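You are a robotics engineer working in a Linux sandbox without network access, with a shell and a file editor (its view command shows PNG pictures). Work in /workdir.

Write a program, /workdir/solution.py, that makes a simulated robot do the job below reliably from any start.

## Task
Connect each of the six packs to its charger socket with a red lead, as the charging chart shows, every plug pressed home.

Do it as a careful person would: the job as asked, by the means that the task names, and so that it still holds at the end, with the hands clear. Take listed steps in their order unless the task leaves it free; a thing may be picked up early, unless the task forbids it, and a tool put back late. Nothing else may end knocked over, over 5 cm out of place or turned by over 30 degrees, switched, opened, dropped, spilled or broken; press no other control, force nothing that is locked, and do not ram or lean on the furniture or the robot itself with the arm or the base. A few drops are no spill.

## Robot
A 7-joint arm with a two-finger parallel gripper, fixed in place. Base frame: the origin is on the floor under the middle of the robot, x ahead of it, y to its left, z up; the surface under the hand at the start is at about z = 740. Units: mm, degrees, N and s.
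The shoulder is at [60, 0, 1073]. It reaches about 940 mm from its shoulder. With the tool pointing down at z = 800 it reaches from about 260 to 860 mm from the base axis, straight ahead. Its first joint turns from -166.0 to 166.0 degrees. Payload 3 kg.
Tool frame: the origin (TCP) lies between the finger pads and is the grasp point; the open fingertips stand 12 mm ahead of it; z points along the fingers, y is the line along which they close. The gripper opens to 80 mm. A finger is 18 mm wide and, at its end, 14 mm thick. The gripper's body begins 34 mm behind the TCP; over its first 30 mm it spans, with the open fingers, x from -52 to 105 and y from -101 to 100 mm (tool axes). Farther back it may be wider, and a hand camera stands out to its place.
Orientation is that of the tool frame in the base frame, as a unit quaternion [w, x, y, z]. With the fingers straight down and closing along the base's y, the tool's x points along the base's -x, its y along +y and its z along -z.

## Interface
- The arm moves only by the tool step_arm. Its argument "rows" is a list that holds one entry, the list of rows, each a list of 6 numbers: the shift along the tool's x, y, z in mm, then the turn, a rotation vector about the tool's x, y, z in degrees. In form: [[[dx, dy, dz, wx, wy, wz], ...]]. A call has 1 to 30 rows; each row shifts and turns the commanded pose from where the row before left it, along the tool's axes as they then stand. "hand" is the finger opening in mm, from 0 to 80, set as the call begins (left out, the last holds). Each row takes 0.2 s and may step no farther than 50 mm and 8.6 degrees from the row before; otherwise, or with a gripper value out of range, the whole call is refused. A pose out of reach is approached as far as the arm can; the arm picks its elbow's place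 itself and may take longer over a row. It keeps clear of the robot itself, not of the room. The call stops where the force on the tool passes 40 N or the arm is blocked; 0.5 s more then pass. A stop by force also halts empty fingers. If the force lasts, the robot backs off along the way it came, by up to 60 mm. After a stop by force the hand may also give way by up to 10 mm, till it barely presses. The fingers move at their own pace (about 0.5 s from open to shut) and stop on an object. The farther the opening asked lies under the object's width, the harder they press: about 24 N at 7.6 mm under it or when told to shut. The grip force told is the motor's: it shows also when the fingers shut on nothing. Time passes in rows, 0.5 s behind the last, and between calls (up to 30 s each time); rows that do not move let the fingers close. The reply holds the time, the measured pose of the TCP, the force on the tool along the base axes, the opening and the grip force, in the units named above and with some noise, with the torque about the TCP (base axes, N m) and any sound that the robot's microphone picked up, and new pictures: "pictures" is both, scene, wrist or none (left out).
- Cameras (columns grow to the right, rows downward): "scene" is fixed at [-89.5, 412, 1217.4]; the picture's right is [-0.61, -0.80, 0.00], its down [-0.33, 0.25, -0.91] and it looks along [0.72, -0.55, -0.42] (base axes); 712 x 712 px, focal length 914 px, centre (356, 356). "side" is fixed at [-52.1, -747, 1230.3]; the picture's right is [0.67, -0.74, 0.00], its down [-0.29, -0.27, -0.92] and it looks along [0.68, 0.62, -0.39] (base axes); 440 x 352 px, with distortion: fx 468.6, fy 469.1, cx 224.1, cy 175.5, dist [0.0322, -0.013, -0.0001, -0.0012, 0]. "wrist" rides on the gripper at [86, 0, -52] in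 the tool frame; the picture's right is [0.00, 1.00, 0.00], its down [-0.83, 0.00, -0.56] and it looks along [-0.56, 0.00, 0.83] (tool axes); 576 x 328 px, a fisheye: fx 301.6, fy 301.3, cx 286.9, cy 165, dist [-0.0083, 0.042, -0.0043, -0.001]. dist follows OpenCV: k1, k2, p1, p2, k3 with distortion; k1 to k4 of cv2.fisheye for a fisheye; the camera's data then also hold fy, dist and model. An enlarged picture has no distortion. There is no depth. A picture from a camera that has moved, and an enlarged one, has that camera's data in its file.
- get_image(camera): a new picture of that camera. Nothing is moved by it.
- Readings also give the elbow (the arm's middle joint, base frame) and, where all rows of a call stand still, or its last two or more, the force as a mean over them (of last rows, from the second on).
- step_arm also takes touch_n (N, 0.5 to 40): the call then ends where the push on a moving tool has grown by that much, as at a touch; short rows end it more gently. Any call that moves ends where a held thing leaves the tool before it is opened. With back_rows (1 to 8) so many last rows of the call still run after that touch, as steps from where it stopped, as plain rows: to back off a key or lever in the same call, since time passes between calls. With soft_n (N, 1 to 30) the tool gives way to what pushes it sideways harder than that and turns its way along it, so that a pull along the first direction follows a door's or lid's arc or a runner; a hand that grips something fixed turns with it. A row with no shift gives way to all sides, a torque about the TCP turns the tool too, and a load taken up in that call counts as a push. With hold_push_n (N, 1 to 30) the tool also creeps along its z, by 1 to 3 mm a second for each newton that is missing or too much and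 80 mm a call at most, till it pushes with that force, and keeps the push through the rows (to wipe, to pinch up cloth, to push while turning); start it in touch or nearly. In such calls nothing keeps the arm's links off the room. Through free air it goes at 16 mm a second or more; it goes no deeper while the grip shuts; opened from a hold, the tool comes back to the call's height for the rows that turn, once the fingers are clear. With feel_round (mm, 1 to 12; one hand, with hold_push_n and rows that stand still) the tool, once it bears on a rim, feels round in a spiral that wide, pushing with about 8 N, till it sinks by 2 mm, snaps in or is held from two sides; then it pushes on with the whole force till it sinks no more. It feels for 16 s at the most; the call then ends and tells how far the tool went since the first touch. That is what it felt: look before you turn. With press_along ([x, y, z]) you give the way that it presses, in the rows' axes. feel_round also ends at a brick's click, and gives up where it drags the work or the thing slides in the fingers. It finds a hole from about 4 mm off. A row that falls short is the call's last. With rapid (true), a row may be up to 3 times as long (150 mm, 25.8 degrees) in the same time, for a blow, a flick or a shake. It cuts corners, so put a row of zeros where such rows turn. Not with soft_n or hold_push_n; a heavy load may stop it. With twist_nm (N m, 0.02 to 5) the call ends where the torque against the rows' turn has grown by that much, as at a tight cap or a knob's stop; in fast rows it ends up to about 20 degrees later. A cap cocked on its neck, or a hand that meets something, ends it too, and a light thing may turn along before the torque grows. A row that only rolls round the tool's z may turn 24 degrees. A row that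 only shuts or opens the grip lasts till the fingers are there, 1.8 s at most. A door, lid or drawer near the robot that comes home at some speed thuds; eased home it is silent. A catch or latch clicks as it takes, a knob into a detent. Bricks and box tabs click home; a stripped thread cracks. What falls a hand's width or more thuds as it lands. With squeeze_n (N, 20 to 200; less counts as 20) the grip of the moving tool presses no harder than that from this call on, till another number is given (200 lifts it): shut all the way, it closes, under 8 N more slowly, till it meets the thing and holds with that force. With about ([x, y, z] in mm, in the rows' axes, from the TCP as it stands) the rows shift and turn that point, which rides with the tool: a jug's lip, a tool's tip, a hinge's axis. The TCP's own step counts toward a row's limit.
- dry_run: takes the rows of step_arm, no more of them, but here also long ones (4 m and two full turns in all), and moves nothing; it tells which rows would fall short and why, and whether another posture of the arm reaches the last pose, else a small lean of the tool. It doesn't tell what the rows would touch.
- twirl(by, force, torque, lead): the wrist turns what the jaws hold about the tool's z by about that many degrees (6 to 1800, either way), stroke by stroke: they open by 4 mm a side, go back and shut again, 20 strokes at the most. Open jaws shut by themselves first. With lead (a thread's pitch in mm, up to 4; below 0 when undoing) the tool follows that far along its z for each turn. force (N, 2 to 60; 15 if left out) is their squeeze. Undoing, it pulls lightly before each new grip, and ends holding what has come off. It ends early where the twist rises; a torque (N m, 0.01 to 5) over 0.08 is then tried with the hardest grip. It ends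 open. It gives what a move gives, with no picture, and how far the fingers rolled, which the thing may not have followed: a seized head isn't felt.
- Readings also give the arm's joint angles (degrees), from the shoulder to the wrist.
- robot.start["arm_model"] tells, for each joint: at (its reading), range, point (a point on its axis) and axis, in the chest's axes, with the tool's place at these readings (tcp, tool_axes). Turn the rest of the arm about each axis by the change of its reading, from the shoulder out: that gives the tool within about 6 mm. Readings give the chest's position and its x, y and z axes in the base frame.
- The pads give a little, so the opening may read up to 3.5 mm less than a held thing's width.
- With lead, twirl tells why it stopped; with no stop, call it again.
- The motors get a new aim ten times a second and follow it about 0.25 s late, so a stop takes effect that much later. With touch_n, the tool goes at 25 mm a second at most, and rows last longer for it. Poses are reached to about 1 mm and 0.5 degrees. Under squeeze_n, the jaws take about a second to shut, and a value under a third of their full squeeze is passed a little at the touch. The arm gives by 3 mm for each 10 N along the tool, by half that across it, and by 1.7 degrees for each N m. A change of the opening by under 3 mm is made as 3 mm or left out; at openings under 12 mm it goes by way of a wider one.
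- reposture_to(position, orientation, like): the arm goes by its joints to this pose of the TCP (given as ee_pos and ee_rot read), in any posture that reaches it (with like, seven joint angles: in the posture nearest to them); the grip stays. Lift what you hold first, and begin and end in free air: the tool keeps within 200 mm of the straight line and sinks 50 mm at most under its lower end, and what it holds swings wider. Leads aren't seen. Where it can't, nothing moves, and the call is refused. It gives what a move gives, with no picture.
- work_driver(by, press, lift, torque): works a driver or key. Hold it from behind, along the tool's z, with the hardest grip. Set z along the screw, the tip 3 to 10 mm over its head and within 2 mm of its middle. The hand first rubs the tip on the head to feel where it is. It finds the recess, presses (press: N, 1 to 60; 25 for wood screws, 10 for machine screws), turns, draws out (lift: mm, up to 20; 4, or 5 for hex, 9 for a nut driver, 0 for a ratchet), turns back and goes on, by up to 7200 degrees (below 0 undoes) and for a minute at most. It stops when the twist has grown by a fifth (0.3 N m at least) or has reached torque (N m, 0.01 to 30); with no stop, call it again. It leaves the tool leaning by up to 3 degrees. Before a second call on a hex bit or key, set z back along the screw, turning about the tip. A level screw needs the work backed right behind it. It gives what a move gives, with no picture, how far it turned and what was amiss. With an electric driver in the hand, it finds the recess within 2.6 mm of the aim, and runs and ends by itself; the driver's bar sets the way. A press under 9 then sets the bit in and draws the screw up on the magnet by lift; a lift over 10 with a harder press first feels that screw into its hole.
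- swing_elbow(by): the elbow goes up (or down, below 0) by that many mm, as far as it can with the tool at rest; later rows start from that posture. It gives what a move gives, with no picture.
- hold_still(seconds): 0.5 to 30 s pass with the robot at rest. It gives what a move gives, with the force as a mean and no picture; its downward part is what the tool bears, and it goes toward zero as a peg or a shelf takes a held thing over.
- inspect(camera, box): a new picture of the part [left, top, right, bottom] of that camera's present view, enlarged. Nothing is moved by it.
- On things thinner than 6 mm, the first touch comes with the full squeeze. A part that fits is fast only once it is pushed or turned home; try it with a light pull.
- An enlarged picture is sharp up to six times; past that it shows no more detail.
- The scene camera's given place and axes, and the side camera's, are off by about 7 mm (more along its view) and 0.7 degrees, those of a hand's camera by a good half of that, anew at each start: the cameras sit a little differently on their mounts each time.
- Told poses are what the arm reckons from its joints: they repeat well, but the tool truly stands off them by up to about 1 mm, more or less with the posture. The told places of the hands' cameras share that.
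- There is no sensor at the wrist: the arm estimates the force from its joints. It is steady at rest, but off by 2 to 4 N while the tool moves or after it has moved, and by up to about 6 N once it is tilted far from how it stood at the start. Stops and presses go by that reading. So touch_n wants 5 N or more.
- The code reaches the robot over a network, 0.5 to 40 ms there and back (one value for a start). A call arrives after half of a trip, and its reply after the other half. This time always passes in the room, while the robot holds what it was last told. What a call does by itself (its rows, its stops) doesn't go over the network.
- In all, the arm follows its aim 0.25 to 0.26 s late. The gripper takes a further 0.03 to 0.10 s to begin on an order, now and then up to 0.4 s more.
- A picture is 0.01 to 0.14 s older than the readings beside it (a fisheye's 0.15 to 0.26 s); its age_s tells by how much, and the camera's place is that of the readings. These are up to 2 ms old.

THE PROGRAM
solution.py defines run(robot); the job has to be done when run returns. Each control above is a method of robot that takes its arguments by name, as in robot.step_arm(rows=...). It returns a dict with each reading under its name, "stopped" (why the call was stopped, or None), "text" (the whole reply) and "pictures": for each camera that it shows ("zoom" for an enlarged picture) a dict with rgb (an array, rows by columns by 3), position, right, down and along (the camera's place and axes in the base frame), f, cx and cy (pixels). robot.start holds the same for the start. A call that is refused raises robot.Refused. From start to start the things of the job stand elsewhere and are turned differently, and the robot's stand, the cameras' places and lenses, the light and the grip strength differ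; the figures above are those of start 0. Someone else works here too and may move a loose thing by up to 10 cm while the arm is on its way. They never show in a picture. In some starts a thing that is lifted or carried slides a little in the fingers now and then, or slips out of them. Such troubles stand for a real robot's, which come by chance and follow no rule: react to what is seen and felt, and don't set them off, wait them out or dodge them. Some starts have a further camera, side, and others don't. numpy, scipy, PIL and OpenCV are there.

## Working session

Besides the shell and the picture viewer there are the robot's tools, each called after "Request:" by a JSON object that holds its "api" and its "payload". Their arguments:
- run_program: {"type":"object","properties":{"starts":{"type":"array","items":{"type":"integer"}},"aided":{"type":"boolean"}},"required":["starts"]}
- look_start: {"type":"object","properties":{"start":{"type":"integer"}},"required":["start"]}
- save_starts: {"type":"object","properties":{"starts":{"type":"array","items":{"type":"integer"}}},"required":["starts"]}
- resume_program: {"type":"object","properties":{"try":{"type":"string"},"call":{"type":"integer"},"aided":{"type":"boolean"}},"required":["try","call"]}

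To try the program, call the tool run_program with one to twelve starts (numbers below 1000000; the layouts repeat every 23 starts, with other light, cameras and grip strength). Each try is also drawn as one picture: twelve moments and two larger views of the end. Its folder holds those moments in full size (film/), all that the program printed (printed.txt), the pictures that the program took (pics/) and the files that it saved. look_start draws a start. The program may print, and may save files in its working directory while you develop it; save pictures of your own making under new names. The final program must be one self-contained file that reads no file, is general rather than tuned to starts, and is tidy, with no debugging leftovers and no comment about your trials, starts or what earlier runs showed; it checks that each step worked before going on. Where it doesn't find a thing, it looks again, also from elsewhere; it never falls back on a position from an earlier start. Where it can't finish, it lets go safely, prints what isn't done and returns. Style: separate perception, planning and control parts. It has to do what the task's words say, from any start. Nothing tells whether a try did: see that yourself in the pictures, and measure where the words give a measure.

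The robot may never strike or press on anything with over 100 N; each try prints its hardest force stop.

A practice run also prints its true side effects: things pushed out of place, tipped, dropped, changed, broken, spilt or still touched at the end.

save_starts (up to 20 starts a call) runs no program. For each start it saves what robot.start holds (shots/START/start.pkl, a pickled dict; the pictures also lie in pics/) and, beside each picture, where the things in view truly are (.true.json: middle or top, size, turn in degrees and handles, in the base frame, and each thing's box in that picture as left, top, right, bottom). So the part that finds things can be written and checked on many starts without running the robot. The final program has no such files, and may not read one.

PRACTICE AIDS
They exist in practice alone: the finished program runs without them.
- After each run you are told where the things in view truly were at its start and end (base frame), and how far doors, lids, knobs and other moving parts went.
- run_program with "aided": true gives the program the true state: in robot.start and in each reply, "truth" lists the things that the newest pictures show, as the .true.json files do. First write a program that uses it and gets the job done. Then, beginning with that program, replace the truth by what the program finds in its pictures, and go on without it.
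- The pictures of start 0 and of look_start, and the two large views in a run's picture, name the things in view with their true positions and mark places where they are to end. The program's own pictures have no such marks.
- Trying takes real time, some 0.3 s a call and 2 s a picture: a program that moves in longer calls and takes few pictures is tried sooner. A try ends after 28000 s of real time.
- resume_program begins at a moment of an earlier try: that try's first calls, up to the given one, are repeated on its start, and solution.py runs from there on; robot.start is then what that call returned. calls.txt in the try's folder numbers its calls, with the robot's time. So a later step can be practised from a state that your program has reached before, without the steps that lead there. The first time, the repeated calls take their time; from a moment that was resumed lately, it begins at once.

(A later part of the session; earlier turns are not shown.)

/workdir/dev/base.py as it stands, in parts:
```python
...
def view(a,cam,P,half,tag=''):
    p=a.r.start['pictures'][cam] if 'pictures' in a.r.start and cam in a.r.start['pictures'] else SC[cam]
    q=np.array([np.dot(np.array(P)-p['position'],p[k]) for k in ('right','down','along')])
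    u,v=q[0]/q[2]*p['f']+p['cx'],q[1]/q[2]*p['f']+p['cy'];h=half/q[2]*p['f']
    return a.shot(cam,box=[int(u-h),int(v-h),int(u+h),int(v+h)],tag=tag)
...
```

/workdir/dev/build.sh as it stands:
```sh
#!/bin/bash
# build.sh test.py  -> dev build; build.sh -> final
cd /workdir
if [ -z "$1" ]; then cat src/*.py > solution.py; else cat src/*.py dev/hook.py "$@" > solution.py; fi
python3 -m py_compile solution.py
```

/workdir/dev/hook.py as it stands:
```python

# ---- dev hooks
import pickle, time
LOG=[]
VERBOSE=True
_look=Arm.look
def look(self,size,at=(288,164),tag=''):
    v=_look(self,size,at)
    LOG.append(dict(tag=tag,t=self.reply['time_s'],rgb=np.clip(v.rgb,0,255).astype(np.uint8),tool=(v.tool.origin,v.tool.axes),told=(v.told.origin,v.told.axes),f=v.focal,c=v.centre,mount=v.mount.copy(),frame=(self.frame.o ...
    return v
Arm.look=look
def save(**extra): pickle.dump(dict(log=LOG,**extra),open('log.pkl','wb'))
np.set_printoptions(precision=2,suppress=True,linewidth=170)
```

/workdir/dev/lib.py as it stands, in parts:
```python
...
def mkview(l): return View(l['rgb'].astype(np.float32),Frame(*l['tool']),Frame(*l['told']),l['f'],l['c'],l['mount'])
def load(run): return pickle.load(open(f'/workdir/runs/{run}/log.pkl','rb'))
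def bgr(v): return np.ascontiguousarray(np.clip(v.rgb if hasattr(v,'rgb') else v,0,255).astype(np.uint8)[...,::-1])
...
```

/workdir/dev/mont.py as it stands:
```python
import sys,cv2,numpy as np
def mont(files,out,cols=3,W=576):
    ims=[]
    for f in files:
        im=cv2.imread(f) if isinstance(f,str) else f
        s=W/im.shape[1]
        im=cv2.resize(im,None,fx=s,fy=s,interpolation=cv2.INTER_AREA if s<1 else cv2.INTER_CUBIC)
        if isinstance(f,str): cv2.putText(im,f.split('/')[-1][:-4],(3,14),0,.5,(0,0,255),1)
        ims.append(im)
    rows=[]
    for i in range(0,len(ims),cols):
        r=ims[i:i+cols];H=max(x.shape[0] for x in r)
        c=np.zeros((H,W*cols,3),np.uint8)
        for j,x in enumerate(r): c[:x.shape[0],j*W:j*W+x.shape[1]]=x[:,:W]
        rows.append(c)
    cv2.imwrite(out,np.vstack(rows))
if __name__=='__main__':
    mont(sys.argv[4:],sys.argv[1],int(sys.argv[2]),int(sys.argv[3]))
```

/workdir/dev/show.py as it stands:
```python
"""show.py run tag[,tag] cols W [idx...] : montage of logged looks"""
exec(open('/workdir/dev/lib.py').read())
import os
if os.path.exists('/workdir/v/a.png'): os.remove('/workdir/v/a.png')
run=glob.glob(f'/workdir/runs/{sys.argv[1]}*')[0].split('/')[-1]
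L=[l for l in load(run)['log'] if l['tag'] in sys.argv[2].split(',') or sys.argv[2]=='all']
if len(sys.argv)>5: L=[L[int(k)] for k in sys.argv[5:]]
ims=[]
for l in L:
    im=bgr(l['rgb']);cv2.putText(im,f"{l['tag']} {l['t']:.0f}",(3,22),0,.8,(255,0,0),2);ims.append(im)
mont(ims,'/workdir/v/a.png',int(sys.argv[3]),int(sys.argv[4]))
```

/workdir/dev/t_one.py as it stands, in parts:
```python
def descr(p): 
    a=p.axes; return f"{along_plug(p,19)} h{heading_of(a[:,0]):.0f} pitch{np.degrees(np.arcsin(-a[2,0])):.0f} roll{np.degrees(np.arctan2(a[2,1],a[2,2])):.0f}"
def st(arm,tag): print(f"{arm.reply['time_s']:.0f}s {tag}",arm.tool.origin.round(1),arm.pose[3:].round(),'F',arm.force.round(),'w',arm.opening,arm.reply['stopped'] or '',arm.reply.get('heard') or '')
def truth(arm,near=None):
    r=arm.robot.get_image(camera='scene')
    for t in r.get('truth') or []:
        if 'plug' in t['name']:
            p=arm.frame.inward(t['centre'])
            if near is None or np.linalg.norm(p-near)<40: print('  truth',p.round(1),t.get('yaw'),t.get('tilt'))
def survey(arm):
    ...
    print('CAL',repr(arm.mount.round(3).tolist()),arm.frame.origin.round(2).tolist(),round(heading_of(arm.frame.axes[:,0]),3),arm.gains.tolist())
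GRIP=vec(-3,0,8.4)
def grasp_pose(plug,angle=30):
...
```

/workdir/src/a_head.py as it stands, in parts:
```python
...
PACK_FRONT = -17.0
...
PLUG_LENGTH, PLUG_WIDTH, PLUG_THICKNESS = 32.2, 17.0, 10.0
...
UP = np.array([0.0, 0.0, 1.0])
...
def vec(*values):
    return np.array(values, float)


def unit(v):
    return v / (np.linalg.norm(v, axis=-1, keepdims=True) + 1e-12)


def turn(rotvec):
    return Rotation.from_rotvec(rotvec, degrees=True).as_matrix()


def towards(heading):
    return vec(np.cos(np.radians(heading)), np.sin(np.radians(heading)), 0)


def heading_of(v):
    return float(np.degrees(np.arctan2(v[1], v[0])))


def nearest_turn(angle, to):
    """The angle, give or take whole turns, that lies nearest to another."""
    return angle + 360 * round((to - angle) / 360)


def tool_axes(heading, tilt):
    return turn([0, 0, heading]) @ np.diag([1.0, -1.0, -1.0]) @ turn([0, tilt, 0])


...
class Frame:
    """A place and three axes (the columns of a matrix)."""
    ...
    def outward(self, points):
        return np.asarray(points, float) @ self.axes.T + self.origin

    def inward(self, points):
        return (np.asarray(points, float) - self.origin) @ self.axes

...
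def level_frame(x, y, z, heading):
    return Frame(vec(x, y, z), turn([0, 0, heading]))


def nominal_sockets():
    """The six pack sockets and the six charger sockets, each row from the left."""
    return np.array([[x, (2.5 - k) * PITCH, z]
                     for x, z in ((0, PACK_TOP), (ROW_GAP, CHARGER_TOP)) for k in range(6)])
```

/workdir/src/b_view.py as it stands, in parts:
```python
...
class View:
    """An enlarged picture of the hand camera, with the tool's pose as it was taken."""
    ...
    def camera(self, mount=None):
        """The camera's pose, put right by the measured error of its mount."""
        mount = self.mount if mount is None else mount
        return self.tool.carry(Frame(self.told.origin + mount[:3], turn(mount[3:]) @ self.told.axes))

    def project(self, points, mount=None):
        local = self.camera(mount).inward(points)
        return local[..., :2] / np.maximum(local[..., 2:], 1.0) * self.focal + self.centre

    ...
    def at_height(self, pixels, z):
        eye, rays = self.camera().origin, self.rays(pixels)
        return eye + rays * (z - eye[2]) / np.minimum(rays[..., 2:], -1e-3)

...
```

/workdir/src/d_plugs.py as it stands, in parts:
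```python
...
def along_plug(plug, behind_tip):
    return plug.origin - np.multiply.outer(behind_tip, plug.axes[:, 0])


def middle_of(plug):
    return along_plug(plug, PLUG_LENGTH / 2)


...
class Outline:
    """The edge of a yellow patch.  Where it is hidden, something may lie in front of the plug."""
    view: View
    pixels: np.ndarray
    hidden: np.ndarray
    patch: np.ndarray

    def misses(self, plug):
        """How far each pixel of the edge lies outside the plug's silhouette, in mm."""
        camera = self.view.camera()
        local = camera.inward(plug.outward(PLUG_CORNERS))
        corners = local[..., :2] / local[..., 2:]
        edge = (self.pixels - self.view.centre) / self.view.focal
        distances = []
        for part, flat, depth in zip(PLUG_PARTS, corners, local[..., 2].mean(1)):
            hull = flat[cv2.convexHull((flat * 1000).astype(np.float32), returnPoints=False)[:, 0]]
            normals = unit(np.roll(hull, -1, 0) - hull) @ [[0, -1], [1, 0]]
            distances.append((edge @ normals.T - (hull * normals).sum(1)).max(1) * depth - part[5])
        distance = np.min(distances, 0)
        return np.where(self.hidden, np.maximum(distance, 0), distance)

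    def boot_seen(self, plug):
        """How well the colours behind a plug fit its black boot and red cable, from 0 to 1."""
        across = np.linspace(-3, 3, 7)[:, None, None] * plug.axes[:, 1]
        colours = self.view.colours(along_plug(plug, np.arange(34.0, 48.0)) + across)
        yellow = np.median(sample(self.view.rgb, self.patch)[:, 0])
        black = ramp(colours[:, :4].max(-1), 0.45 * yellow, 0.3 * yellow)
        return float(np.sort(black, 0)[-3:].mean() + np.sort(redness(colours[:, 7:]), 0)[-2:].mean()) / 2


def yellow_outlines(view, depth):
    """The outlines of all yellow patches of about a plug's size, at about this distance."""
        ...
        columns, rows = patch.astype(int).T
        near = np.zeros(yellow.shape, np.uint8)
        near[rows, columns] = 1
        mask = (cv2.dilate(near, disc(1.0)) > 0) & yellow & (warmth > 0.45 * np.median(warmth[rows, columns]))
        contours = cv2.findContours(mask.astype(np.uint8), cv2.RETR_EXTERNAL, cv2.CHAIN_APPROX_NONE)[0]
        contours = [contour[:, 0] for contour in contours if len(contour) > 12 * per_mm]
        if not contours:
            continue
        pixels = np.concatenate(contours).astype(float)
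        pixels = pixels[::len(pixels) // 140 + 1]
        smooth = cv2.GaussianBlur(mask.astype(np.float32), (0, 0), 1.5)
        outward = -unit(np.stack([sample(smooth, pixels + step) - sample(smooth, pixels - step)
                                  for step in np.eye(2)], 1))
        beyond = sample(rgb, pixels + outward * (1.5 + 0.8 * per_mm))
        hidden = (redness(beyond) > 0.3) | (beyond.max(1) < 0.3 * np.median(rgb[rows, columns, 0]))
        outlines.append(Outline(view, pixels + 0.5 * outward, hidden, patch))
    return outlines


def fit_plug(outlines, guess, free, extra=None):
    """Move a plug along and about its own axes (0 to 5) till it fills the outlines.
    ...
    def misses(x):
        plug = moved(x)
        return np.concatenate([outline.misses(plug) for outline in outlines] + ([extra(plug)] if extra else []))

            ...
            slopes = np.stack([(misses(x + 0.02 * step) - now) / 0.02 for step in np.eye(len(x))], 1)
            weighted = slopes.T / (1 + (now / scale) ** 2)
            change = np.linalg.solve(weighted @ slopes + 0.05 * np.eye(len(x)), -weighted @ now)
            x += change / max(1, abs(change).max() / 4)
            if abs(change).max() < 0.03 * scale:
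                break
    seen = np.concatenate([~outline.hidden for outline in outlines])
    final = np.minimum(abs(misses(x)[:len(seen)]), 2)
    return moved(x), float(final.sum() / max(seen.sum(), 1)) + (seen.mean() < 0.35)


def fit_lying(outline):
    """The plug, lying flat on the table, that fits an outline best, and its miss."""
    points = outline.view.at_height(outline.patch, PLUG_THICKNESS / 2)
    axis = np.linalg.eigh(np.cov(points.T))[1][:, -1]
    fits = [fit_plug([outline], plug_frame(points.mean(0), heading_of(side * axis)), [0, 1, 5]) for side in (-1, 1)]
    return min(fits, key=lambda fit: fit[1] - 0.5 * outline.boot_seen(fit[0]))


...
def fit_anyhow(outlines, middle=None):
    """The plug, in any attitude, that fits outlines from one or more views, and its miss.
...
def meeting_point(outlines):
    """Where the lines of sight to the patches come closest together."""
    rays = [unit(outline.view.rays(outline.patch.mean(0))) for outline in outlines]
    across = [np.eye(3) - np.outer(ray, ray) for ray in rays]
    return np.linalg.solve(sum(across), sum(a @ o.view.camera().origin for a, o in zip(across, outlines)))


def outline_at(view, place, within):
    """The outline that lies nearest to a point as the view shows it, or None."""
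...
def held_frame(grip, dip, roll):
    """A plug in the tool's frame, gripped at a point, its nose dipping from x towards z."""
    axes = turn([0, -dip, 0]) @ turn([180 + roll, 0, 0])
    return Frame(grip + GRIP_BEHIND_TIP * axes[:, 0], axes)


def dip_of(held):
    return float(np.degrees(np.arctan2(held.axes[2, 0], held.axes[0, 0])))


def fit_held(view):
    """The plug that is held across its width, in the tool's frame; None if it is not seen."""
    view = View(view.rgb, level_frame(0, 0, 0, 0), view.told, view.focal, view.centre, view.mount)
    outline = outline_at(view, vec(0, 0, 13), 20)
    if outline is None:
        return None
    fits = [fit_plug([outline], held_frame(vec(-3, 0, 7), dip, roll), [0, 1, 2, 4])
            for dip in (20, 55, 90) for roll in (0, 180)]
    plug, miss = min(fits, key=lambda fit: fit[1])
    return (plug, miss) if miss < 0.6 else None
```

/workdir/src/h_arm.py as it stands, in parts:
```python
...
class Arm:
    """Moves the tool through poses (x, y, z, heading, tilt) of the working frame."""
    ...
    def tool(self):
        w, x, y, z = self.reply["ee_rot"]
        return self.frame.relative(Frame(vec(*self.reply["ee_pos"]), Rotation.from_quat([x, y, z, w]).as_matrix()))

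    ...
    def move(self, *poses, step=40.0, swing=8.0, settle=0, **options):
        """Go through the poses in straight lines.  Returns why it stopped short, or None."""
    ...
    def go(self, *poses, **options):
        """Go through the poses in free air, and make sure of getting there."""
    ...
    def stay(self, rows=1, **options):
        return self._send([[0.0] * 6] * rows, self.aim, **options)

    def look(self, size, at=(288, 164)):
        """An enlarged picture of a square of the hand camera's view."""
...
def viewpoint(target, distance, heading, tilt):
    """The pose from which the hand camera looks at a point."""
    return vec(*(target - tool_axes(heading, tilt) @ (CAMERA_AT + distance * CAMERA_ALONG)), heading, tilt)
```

View /workdir/v/a.png

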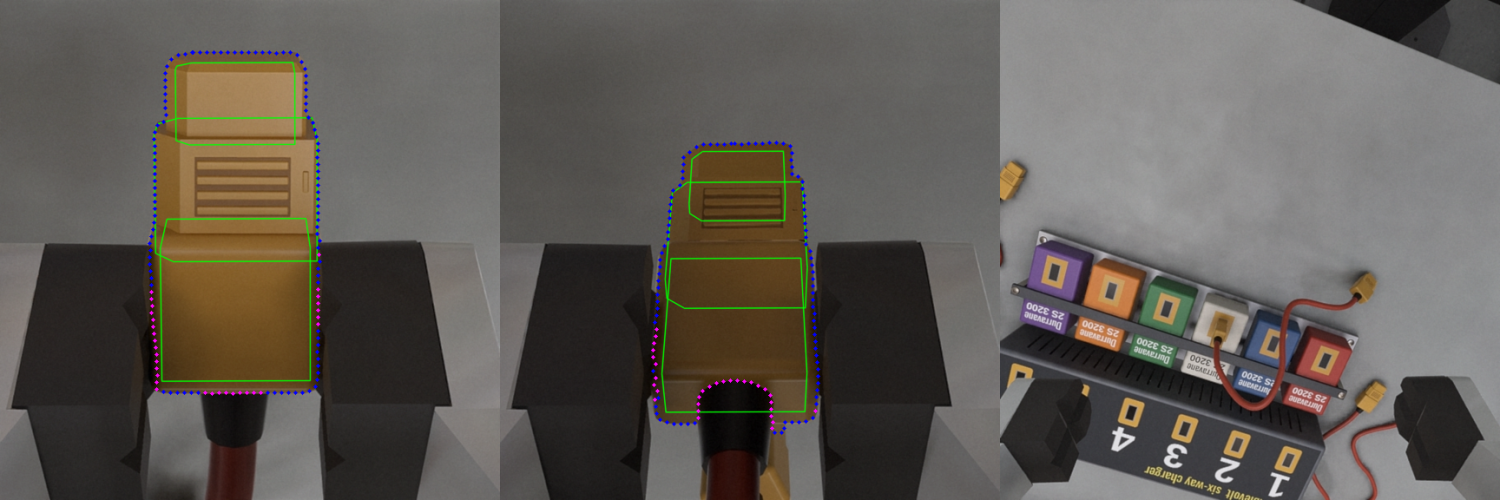

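```bash
cd /workdir && rm -f v/a.png; cat > /tmp/a.py <<'E'
exec(open('/workdir/dev/lib.py').read())
L=load('016_start0')['log']
l=[l for l in L if l['tag']=='held'][1]
v=mkview(l);print(v.tool.origin)
w=View(v.rgb,level_frame(0,0,0,0),v.told,v.focal,v.centre,v.mount)
o=outline_at(w,vec(0,0,13),20)
p=fit_held(v)[0]
ray=unit(middle_of(p)-w.camera().origin)
for s in(2,0,-2,-4):
    g=Frame(p.origin+s*ray,p.axes)
    q,e=fit_plug([o],g,[0,1,2,4],lambda k:[5*((middle_of(k)-middle_of(g))@ray)]*30)
    print(s,along_plug(q,19),q.origin,dip_of(q),e)
im=cv2.resize(bgr(np.clip(v.rgb*2,0,255))[140:520,150:410],None,fx=2,fy=2,interpolation=cv2.INTER_CUBIC)
for px,h in zip(o.pixels,o.hidden): cv2.circle(im,tuple(((px-[150,140])*2+.5).round().astype(int)),1,(255,0,255) if h else (255,0,0),-1)
cv2.imwrite('v/a.png',im)
E
python3 /tmp/a.py
```

```text
[-60.26  24.59  74.84]
2 [-12.66   0.43  18.23] [-11.86   0.43  37.21] 87.57576198406439 0.1827679752468797
0 [-10.85   0.43  17.15] [-10.83   0.43  36.15] 89.93917480520128 0.12207875456926184
-2 [-9.07  0.4  16.05] [-9.78  0.4  35.04] 92.15065499239248 0.16143692957128478
-4 [-7.29  0.34 14.95] [-8.71  0.34 33.9 ] 94.26963299369163 0.2521371851375865
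```

View /workdir/v/a.png

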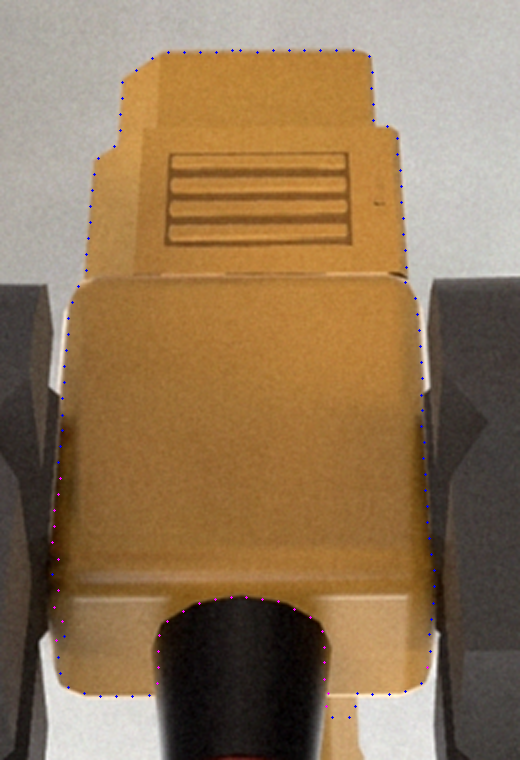

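```bash
cd /workdir
cat > /tmp/a.py <<'E'
exec(open('/workdir/dev/lib.py').read())
L=load('016_start0')['log']
for l in [l for l in L if l['tag']=='held']:
    v=mkview(l)
    w=View(v.rgb,level_frame(0,0,0,0),v.told,v.focal,v.centre,v.mount)
    o=outline_at(w,vec(0,0,13),20)
    p=fit_held(v)[0]
    rows=w.project(p.outward([[-16,0,5],[-32,0,0]]))[:,1]
    o.hidden|=(o.pixels[:,1]>rows[0])&(o.pixels[:,1]<rows[1])
    q,e=fit_plug([o],p,[0,1,2,4]);print(along_plug(q,19),q.origin,dip_of(q),e)
E
python3 /tmp/a.py
```

```text
[ 3.05  0.67 12.69] [19.61  0.67 22.  ] 29.323033798255626 0.06866221033659023
[-9.5   0.42 16.34] [-10.07   0.42  35.33] 91.74301073388403 0.12674638857857423
```

```bash
cd /workdir && python3 - <<'E'
s=open('src/d_plugs.py').read()
s=s.replace('''    plug, miss = min(fits, key=lambda fit: fit[1])
    return (plug, miss) if miss < 0.6 else None''','''    plug = min(fits, key=lambda fit: fit[1])[0]
    first, last = view.project(along_plug(plug, vec(19, 31)))[:, 1]
    outline.hidden |= (outline.pixels[:, 1] > first) & (outline.pixels[:, 1] < last)
    plug, miss = fit_plug([outline], plug, [0, 1, 2, 4])
    return (plug, miss) if miss < 0.6 else None''')
s=s.replace("(seen.mean() < 0.35)","(seen.mean() < 0.25)")
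open('src/d_plugs.py','w').write(s)
s=open('dev/t_one.py').read()
s=s[:s.index('GRIP=vec')]
open('dev/t_common.py','w').write(s)
E
cat >> dev/t_common.py <<'E'
def grasp_pose(plug):
    side=plug.axes[:,1]
    h=heading_of(side)-90
    if towards(h)@plug.axes[:,0]<0: h+=180
    h=nearest_turn(h,225)
    pitch=np.degrees(np.arctan2(-plug.axes[2,0],towards(h)@plug.axes[:,0]))
    tilt=np.clip(18-pitch,0,18)
    R=tool_axes(h,tilt)
    p=along_plug(plug,27)-R@vec(-1,0,4.5)
    low=12*np.cos(np.radians(tilt))+9*abs(np.sin(np.radians(tilt)))+0.3
    if p[2]<low: p=p+UP*(low-p[2])+towards(h)*(low-p[2])*0.2
    return vec(*p,h,tilt)
def raised(pose,dz): return pose+vec(0,0,dz,0,0)
def held(arm):
    arm.stay(2)
    r=fit_held(arm.look(138,at=(287,259),tag='held'))
    print('  held',None if r is None else (r[0].origin.round(1),round(dip_of(r[0]),1),int(r[0].axes[1,1].round()),round(r[1],2)))
    return None if r is None else r[0]
PAD=np.array([(x,0,z) for x in np.linspace(-8.5,8.5,18) for z in np.linspace(-8.5,8.5,18)])
def swivel_path(h,y,final=91):
    out=[]
    n=max(2,int((final-dip_of(h))/4)+1);step=(final-dip_of(h))/n
    for i in range(n+1):
        d=dip_of(h)
        k=h.outward([0,0,5*np.sign(h.axes[:,2]@vec(1,0,-1))])
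        out.append(vec(PACK_FRONT-k[0]+(1.3 if i<n else 0.8),y,np.interp(d,[15,55,90],[12,24,26])+k[2],360,0))
        q=h.inward(PAD);m=(abs(q[:,2])<5)&(q[:,0]>-PLUG_LENGTH)&(q[:,0]<-16)
        C=PAD[m].mean(0) if m.any() else vec(0,0,5)
        R=turn([0,-step,0]);h=Frame(C+R@(h.origin-C),R@h.axes)
    return out
def swivel(arm,y):
    for n in range(4):
        h=held(arm)
        if dip_of(h)>85: return h
        path=swivel_path(h,y)
        arm.go(path[0]+vec(-12,0,15,0,0),path[0]+vec(-4,0,0,0,0))
        arm.move(*path[:6],step=3);st(arm,'swivel')
        arm.move(*path[6:],step=3);st(arm,'swivel')
        arm.go(path[-1]+vec(-10,0,3,0,0),vec(-60,y,75,360,0))
def insert(h,socket,heading):
    tilt=dip_of(h)-90
    R=tool_axes(heading,tilt)
    return vec(*(socket-R@h.origin),heading,tilt)
def press(arm,p):
    arm.go(raised(p,4),settle=1,step=15)
    arm.move(raised(p,-8),step=3,touch_n=7);print('  touch depth',round(p[2]-arm.tool.origin[2],1),arm.force)
    arm.sounds.clear()
    arm.stay(5,hold_push_n=27,feel_round=3);print('  pressed',(arm.tool.origin-p[:3]).round(1),arm.sounds,arm.force,arm.reply['gripper_force'],'' if 'snap' in arm.sounds else arm.reply['stopped'])
def overview(arm,y,tag='front'):
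    arm.go(viewpoint(vec(-70,y,20),330,200,20),settle=2,hand=80)
    return arm.look(328,tag=tag)
def scene(arm,box=None):
    c=arm.robot.start['pictures']['scene']
    P=arm.frame.outward(vec(20,arm.tool.origin[1]*0.6,70))-c['position']
    u=np.array([P@c['right'],P@c['down']])/(P@c['along'])*c['f']+[c['cx'],c['cy']]
    u=np.clip(u,170,540).astype(int).tolist()
    pic=arm.robot.inspect(camera='scene',box=[u[0]-170,u[1]-170,u[0]+170,u[1]+170])['pictures']['zoom']
    LOG.append(dict(tag='scene',t=arm.reply['time_s'],rgb=pic['rgb']))
def check(arm,h):
    c=arm.tool.outward(along_plug(h,19));print('  est',c.round(1),end='');truth(arm,c)
def first(arm,xy,k,heading=270):
    y=nominal_sockets()[k][1]
    arm.go(viewpoint(vec(*xy,5),260,180,30),settle=3,hand=60)
    v=arm.look(160,tag='plug');o=outline_at(v,vec(*xy,5),25);plug,e=fit_lying(o)
    g=grasp_pose(plug)
    arm.go(raised(g,60),raised(g,12),hand=34)
    arm.move(g,step=4,touch_n=6)
    arm.stay(4,hand=0);st(arm,'grip')
    arm.go(raised(g,25),vec(-150,g[1],45,g[3],15),vec(-150,y,230,360,0),vec(-110,y,130,360,0),vec(-60,y,75,360,0),step=25)
    h=swivel(arm,y);check(arm,h)
    p=insert(h,nominal_sockets()[k],heading)
    arm.go(vec(-60,y,100,heading,0),raised(p,40),step=15,swing=6)
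    press(arm,p)
    arm.stay(3,hand=34)
    arm.go(raised(p,25),raised(p,150),step=15)
def carry_height(xy,anchor):
    d=np.linalg.norm(xy-anchor[:2])
    return min(53+np.sqrt(max(138**2-(d-15)**2,40**2)),165)
def second(arm,k,c,heading):
    S=nominal_sockets();a=S[k]
    v=overview(arm,a[1]+30)
    best=None
    for o in yellow_outlines(v,320):
        m=v.at_height(o.patch.mean(0),12)
        if (m[0]<-25 or abs(m[1])>155) and np.linalg.norm(m[:2]-a[:2])<215:
            p,e=fit_anyhow([o]);print('  cand',descr(p),round(e,2))
            if best is None or -p.axes[2,0]>-best.axes[2,0]: best=p
    m=middle_of(best);hn=nearest_turn(heading_of(m-a),200)
    O=[]
    for dh in (45,-35):
        arm.go(viewpoint(m,260,np.clip(hn+dh,85,350),0),settle=3)
        O.append(outline_at(arm.look(100,tag='free'),m,20))
    plug,e=fit_anyhow(O,meeting_point(O));print('  free',descr(plug),round(e,2),end='');truth(arm,middle_of(plug))
    g=grasp_pose(plug)
    arm.go(vec(g[0],g[1],160,*g[3:]),raised(g,20),hand=40,step=25)
    arm.move(g,step=4,touch_n=6);scene(arm)
    arm.stay(4,hand=0);st(arm,'grip')
    yp=max(a[1]-50,-135)
    az=nearest_turn(heading_of(g[:3]-a),180)
    path=[raised(g,35)]
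    for t in np.linspace(0,1,6)[1:]:
        az2=az+(nearest_turn(heading_of(vec(-60,yp,0)-a),200)-az)*t
        path.append(vec(*(a+towards(az2)*(125-30*t))[:2],85,g[3]+(360-g[3])*t,0))
    arm.go(*path,vec(-60,yp,75,360,0),step=15,swing=6);scene(arm)
    h=swivel(arm,yp);check(arm,h);scene(arm)
    p=insert(h,S[c],heading)
    if heading==270: way=[vec(-50,yp,0,330,0),vec(0,a[1]-60,0,290,0)]
    else: way=[vec(-70,a[1],0,230,0),vec(-50,a[1]+50,0,150,0),vec(0,a[1]+60,0,100,0)]
    way+=[way[-1]+(p-way[-1])*t for t in (.33,.66,1)]
    for w in way: w[2]=carry_height(w[:2],a)
    arm.go(*way[:-3],step=15,swing=6);scene(arm)
    arm.go(*way[-3:],step=10,swing=6);st(arm,'over');scene(arm)
    press(arm,p);scene(arm)
    arm.stay(3,hand=34)
    arm.go(raised(p,25),raised(p,150),step=15);print(arm.sounds);scene(arm)
E
cat > dev/t_two.py <<'E'
def run(robot):
    arm=Arm(robot)
    try:
        survey(arm)
        first(arm,(-72,286),2)
        second(arm,2,10,270)
        first(arm,(20,248),3)
        second(arm,3,7,90)
        overview(arm,0)
    finally: save()
E
dev/build.sh dev/t_common.py dev/t_two.py
```

```text
(no output)
```

Request:
{"api": "run_program", "payload": {"starts": [0], "aided": true}}

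```text
start 0: the program crashed; ended at 47 s after 29 calls; force stops 0; side effects: ch lead2 b is still touched; picture: runs/017_start0/film.png
truly, at the start (base frame, mm): charging lead middle [659.0, 33.0, 754.0]; yellow plug middle [756.0, 3.0, 745.0], turned -104.0 degrees; yellow plug middle [556.0, 52.0, 745.0], turned -104.0 degrees; charging lead middle [640.0, 85.0, 743.0]; yellow plug middle [741.0, 65.0, 745.0], turned -101.0 degrees; yellow plug middle [539.0, 105.0, 745.0], turned -101.0 degrees; charging lead middle [550.0, 155.0, 743.0]; yellow plug middle [652.0, 168.0, 745.0], turned -83.0 degrees; yellow plug middle [447.0, 143.0, 745.0], turned -83.0 degrees; charging lead middle [697.0, -328.0, 744.0]; yellow plug middle [799.0, -318.0, 745.0], turned -85.0 degrees; yellow plug middle [594.0, -335.0, 745.0], turned -85.0 degrees; charging lead middle [562.0, -371.0, 743.0]; yellow plug middle [660.0, -405.0, 745.0], turned -109.0 degrees; yellow plug middle [465.0, -336.0, 745.0], turned -109.0 degrees; charging lead middle [629.0, -461.0, 743.0]
truly, at the end (base frame, mm): charging lead middle [659.0, 33.0, 754.0]; yellow plug middle [756.0, 3.0, 745.0], turned -104.0 degrees; yellow plug middle [556.0, 52.0, 745.0], turned -104.0 degrees; charging lead middle [640.0, 85.0, 743.0]; yellow plug middle [741.0, 65.0, 745.0], turned -101.0 degrees; yellow plug middle [539.0, 105.0, 745.0], turned -101.0 degrees; charging lead middle [395.0, -124.0, 828.0]; yellow plug middle [326.0, -136.0, 759.0], turned 126.0 degrees; yellow plug middle [452.0, -118.0, 801.0], turned 90.0 degrees; charging lead middle [697.0, -328.0, 744.0]; yellow plug middle [799.0, -318.0, 745.0], turned -85.0 degrees; yellow plug middle [594.0, -335.0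, 745.0], turned -85.0 degrees; charging lead middle [562.0, -371.0, 743.0]; yellow plug middle [660.0, -405.0, 745.0], turned -109.0 degrees; yellow plug middle [465.0, -336.0, 745.0], turned -109.0 degrees; charging lead middle [629.0, -461.0, 743.0]
CAL [-3.675, 1.858, 5.72, -0.085, -0.047, 0.163] [519.04, -142.66, 740.08] 0.037 [0.9800994396209717, 0.9973544478416443, 1.023809552192688]
29s grip [-65.2 286.   14.1] [187.  18.] F [ 1. -1. -0.] w 16.0  
  held (array([21.2,  0.8, 16.1]), 18.0, -1, np.float64(0.09))
42s swivel [-40.5  24.5  35.2] [360.   0.] F [-8. -1. -3.] w 16.0  
45s swivel [-17.3  24.9  58.5] [360.   0.] F [-5. -1.  0.] w 16.0  
  held None
Traceback (most recent call last):
  File "solution.py", line 762, in run
    first(arm,(-72,286),2)
    ~~~~~^^^^^^^^^^^^^^^^^
  File "solution.py", line 712, in first
    h=swivel(arm,y);check(arm,h)
  File "solution.py", line 676, in swivel
    if dip_of(h)>85: return h
       ~~~~~~^^^
  File "solution.py", line 490, in dip_of
    return float(np.degrees(np.arctan2(held.axes[2, 0], held.axes[0, 0])))
                                       ^^^^^^^^^
AttributeError: 'NoneType' object has no attribute 'axes'
```

```bash
cd /workdir && python3 dev/show.py 017 held 2 400
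```

```text
(no output)
```

View /workdir/v/a.png

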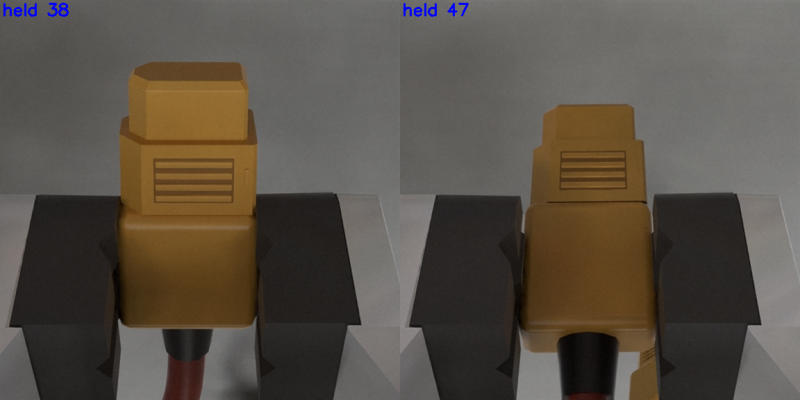

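```bash
cd /workdir && python3 - <<'E'
s=open('src/d_plugs.py').read()
i=s.index('def fit_held')
s=s[:i]+'''def fit_held(view):
    """The plug that is held across its width, in the tool's frame; None if it is not seen well."""
    view = View(view.rgb, level_frame(0, 0, 0, 0), view.told, view.focal, view.centre, view.mount)
    outline = outline_at(view, vec(0, 0, 13), 25)
    if outline is None:
        return None
    best, most = None, 0.0
    for dip, roll in itertools.product((15, 40, 65, 90), (0, 180)):
        plug = held_frame(vec(-3, 0, 7), dip, roll)
        for within in (7.0, 1.2):
            part = outline.near(plug, within)
            if len(part.pixels) < 20:
                break
            plug = fit_plug([part], plug, [0, 1, 2, 4])[0]
        fitting = (abs(outline.misses(plug)[~outline.hidden]) < 0.3).sum() * outline.spacing
        if fitting > most:
            best, most = plug, fitting
    if most < 35 or abs(best.origin[1]) > 2.5:
        return None
    part = outline.near(best, 0.8)
    first, last = view.project(along_plug(best, vec(19, 31)))[:, 1]
    part.hidden |= (part.pixels[:, 1] > first) & (part.pixels[:, 1] < last)
    return fit_plug([part], best, [0, 1, 2, 4])[0], most
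'''
s=s.replace('''    patch: np.ndarray

''','''    patch: np.ndarray
    spacing: float

    def near(self, plug, within):
        """The part of the outline that lies near a plug's silhouette."""
        keep = self.misses(plug) < within
        return Outline(self.view, self.pixels[keep], self.hidden[keep], self.patch, self.spacing)

''')
s=s.replace('''        pixels = np.concatenate(contours).astype(float)
        pixels = pixels[::len(pixels) // 140 + 1]
''','''        every = int(0.7 * per_mm) + 1
        pixels = np.concatenate(contours).astype(float)[::every]
''')
s=s.replace("hidden, patch))","hidden, patch, every / per_mm))")
open('src/d_plugs.py','w').write(s)
E
cat > /tmp/a.py <<'E'
exec(open('/workdir/dev/lib.py').read())
import time
for r in ('016_start0','017_start0'):
  for l in [l for l in load(r)['log'] if l['tag']=='held']:
    t=time.time();q,e=fit_held(mkview(l));print(along_plug(q,19),q.origin,dip_of(q),e,time.time()-t)
E
python3 /tmp/a.py; dev/build.sh dev/t_common.py dev/t_two.py
```

```text
[ 3.03  0.66 12.71] [19.58  0.66 22.03] 29.37221927324144 66.41594877235293 0.26195621490478516
[-10.32   0.43  16.85] [-10.56   0.43  35.85] 90.73720438574077 64.36907158959013 0.281994104385376
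[ 3.15  0.79 10.23] [21.21  0.79 16.14] 18.145747456411332 64.87207568639064 0.26529550552368164
[-7.84  0.72 14.36] [-4.23  0.72 33.01] 79.06082092597237 63.75508298435054 0.31438159942626953
```

Request:
{"api": "run_program", "payload": {"starts": [0], "aided": true}}

```text
start 0: the program crashed; ended at 207 s after 119 calls; force stops 1, the hardest at 40 N; side effects: none; picture: runs/018_start0/film.png
truly, at the start (base frame, mm): charging lead middle [659.0, 33.0, 754.0]; yellow plug middle [756.0, 3.0, 745.0], turned -104.0 degrees; yellow plug middle [556.0, 52.0, 745.0], turned -104.0 degrees; charging lead middle [640.0, 85.0, 743.0]; yellow plug middle [741.0, 65.0, 745.0], turned -101.0 degrees; yellow plug middle [539.0, 105.0, 745.0], turned -101.0 degrees; charging lead middle [550.0, 155.0, 743.0]; yellow plug middle [652.0, 168.0, 745.0], turned -83.0 degrees; yellow plug middle [447.0, 143.0, 745.0], turned -83.0 degrees; charging lead middle [697.0, -328.0, 744.0]; yellow plug middle [799.0, -318.0, 745.0], turned -85.0 degrees; yellow plug middle [594.0, -335.0, 745.0], turned -85.0 degrees; charging lead middle [562.0, -371.0, 743.0]; yellow plug middle [660.0, -405.0, 745.0], turned -109.0 degrees; yellow plug middle [465.0, -336.0, 745.0], turned -109.0 degrees; charging lead middle [629.0, -461.0, 743.0]
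truly, at the end (base frame, mm): charging lead middle [659.0, 33.0, 754.0]; yellow plug middle [756.0, 3.0, 745.0], turned -104.0 degrees; yellow plug middle [556.0, 52.0, 745.0], turned -104.0 degrees; charging lead middle [507.0, -117.0, 817.0]; yellow plug middle [482.0, -40.0, 758.0], turned 40.0 degrees; yellow plug middle [519.0, -168.0, 784.0], turned 1.0 degrees; charging lead middle [584.0, -159.0, 830.0]; yellow plug middle [616.0, -218.0, 802.0], turned -179.0 degrees; yellow plug middle [520.0, -119.0, 787.0], turned 0.0 degrees; charging lead middle [697.0, -328.0, 744.0]; yellow plug middle [799.0, -318.0, 745.0], turned -85.0 degrees; yellow plug middle [594.0, -335.0, 745.0], turned -85.0 degrees; charging lead middle [562.0, -371.0, 743.0]; yellow plug middle [660.0, -405.0, 745.0], turned -109.0 degrees; yellow plug middle [465.0, -336.0, 745.0], turned -109.0 degrees; charging lead middle [629.0, -461.0, 743.0]
5 pitch52 roll153 0.24
  cand [ 36.65 195.05   6.13] h170 pitch-3 roll8 0.33
  free [-66.67 133.62  18.59] h126 pitch52 roll156 0.14  truth [-66.  133.7  18. ] 55.0 39
88s grip [-64.6 130.7  30.3] [146.   0.] F [ 0. -0. -0.] w 16.0  
  held (array([15.3,  1. , 28.3]), 50.0, 1, np.float64(66.24))
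102s swivel [-29.9 -23.8  55. ] [360.   0.] F [-7.  1. -2.] w 16.0  
104s swivel [-19.5 -23.5  60.2] [360.   0.] F [-8. -1. -2.] w 16.0  
  held (array([-5. ,  0.4, 36.6]), 87.6, 1, np.float64(67.75))
  est [-65.  -24.8  57.7]  truth [-63.1 -25.3  58. ] -90.0 2
113s over [ 98.2 -80.3 101.9] [270.  -2.] F [-1.  1. -0.] w 16.0  
  touch depth 1.8 [ 0.5 -0.   1.8]
  pressed [-0.3  2.  -9.1] ['snap'] [-0.5  2.1  2.9] 24.1 
['snap']
132s grip [ 26.5 246.2  14.3] [169.  18.] F [2. 0. 1.] w 16.0  
  held (array([22.3,  0.3, 15.7]), 16.6, -1, np.float64(64.27))
146s swivel [-41.4 -25.2  34.1] [360.   0.] F [-12.   0.  -5.] w 16.0  
149s swivel [-17.1 -24.9  58.8] [360.   0.] F [-6. -1. -1.] w 16.0  
  held (array([-6.4,  0.2, 35. ]), 82.8, -1, np.float64(60.05))
154s swivel [-12.5 -25.5  60.4] [360.   0.] F [-4.  0. -0.] w 16.0  
154s swivel [-12.5 -25.5  60.4] [360.   0.] F [-4.  0. -0.] w 16.0  
  held (array([-10.5,  -0. ,  35.2]), 89.9, -1, np.float64(68.45))
  est [-70.2 -25.5  59.2]  truth [-68.1 -26.3  60. ] 90.0 1
  touch depth 1.8 [ 2.  -1.  -0.2]
  pressed [  0.3   2.5 -11.5] ['snap'] [0.  0.4 3.5] 24.0 
  cand [ -53.97 -193.41    5.78] h160 pitch-1 roll-9 0.24
  cand [  65.5  -186.19   19.07] h-134 pitch52 roll73 0.23
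  cand [-37.83 102.81  18.22] h109 pitch54 roll154 0.24
  free [-37.99 102.34  18.69] h110 pitch54 roll153 0.13  truth [-38.  101.7  18. ] 41.0 37
196s grip [-37.2  99.   44.3] [132.   0.] F [ 1. -0. -0.] w 0.0  
  held None
Traceback (most recent call last):
  File "solution.py", line 781, in run
    second(arm,3,7,90)
    ~~~~~~^^^^^^^^^^^^
  File "solution.py", line 763, in second
    h=swivel(arm,yp);check(arm,h);scene(arm)
  File "solution.py", line 692, in swivel
    if dip_of(h)>85: return h
       ~~~~~~^^^
  File "solution.py", line 496, in dip_of
    return float(np.degrees(np.arctan2(held.axes[2, 0], held.axes[0, 0])))
                                       ^^^^^^^^^
AttributeError: 'NoneType' object has no attribute 'axes'
```

```bash
cd /workdir && head -22 runs/018_start0/printed.txt | cut -c1-150; grep -n -i "stop\|pop" runs/018_start0/calls.txt | head; python3 dev/show.py 018 scene,front 4 400
```

```text
CAL [-3.707, 1.697, 5.818, -0.129, -0.056, 0.183] [519.05, -142.67, 740.02] 0.005 [0.9800994396209717, 0.9973544478416443, 1.023809552192688]
29s grip [-64.9 286.4  14.5] [187.  18.] F [ 1. -1. -0.] w 16.0  
  held (array([21.8,  0.5, 16.4]), 18.2, -1, np.float64(68.46))
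42s swivel [-40.7  25.2  35.4] [360.   0.] F [-9.  1. -4.] w 16.0  
45s swivel [-16.9  25.2  58.8] [360.   0.] F [-4. -1.  0.] w 16.0  
  held (array([-4.7,  0.3, 34.4]), 78.5, -1, np.float64(64.98))
50s swivel [-12.7  25.   59.3] [360.   0.] F [-4.  1.  0.] w 16.0  
50s swivel [-12.7  25.   59.3] [360.   0.] F [-4.  1.  0.] w 16.0  
  held (array([-9.6,  0.3, 34.8]), 88.9, -1, np.float64(68.44))
  est [-70.7  25.2  59.1]  truth [-68.   24.7  60. ] 90.0 0
  touch depth 2.5 [-0.4 -0.4  2.1]
  pressed [-0.6 -3.  -8.7] [] [1.4 0.2 1.2] 24.1 stopped in row 5: it sank and bears again, or is held from two sides; the commanded pose is now the m
  cand [-66.48 133.57  18.01] h125 pitch52 roll153 0.24
  cand [ 36.65 195.05   6.13] h170 pitch-3 roll8 0.33
  free [-66.67 133.62  18.59] h126 pitch52 roll156 0.14  truth [-66.  133.7  18. ] 55.0 39
88s grip [-64.6 130.7  30.3] [146.   0.] F [ 0. -0. -0.] w 16.0  
  held (array([15.3,  1. , 28.3]), 50.0, 1, np.float64(66.24))
102s swivel [-29.9 -23.8  55. ] [360.   0.] F [-7.  1. -2.] w 16.0  
104s swivel [-19.5 -23.5  60.2] [360.   0.] F [-8. -1. -2.] w 16.0  
  held (array([-5. ,  0.4, 36.6]), 87.6, 1, np.float64(67.75))
  est [-65.  -24.8  57.7]  truth [-63.1 -25.3  58. ] -90.0 2
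113s over [ 98.2 -80.3 101.9] [270.  -2.] F [-1.  1. -0.] w 16.0  
```

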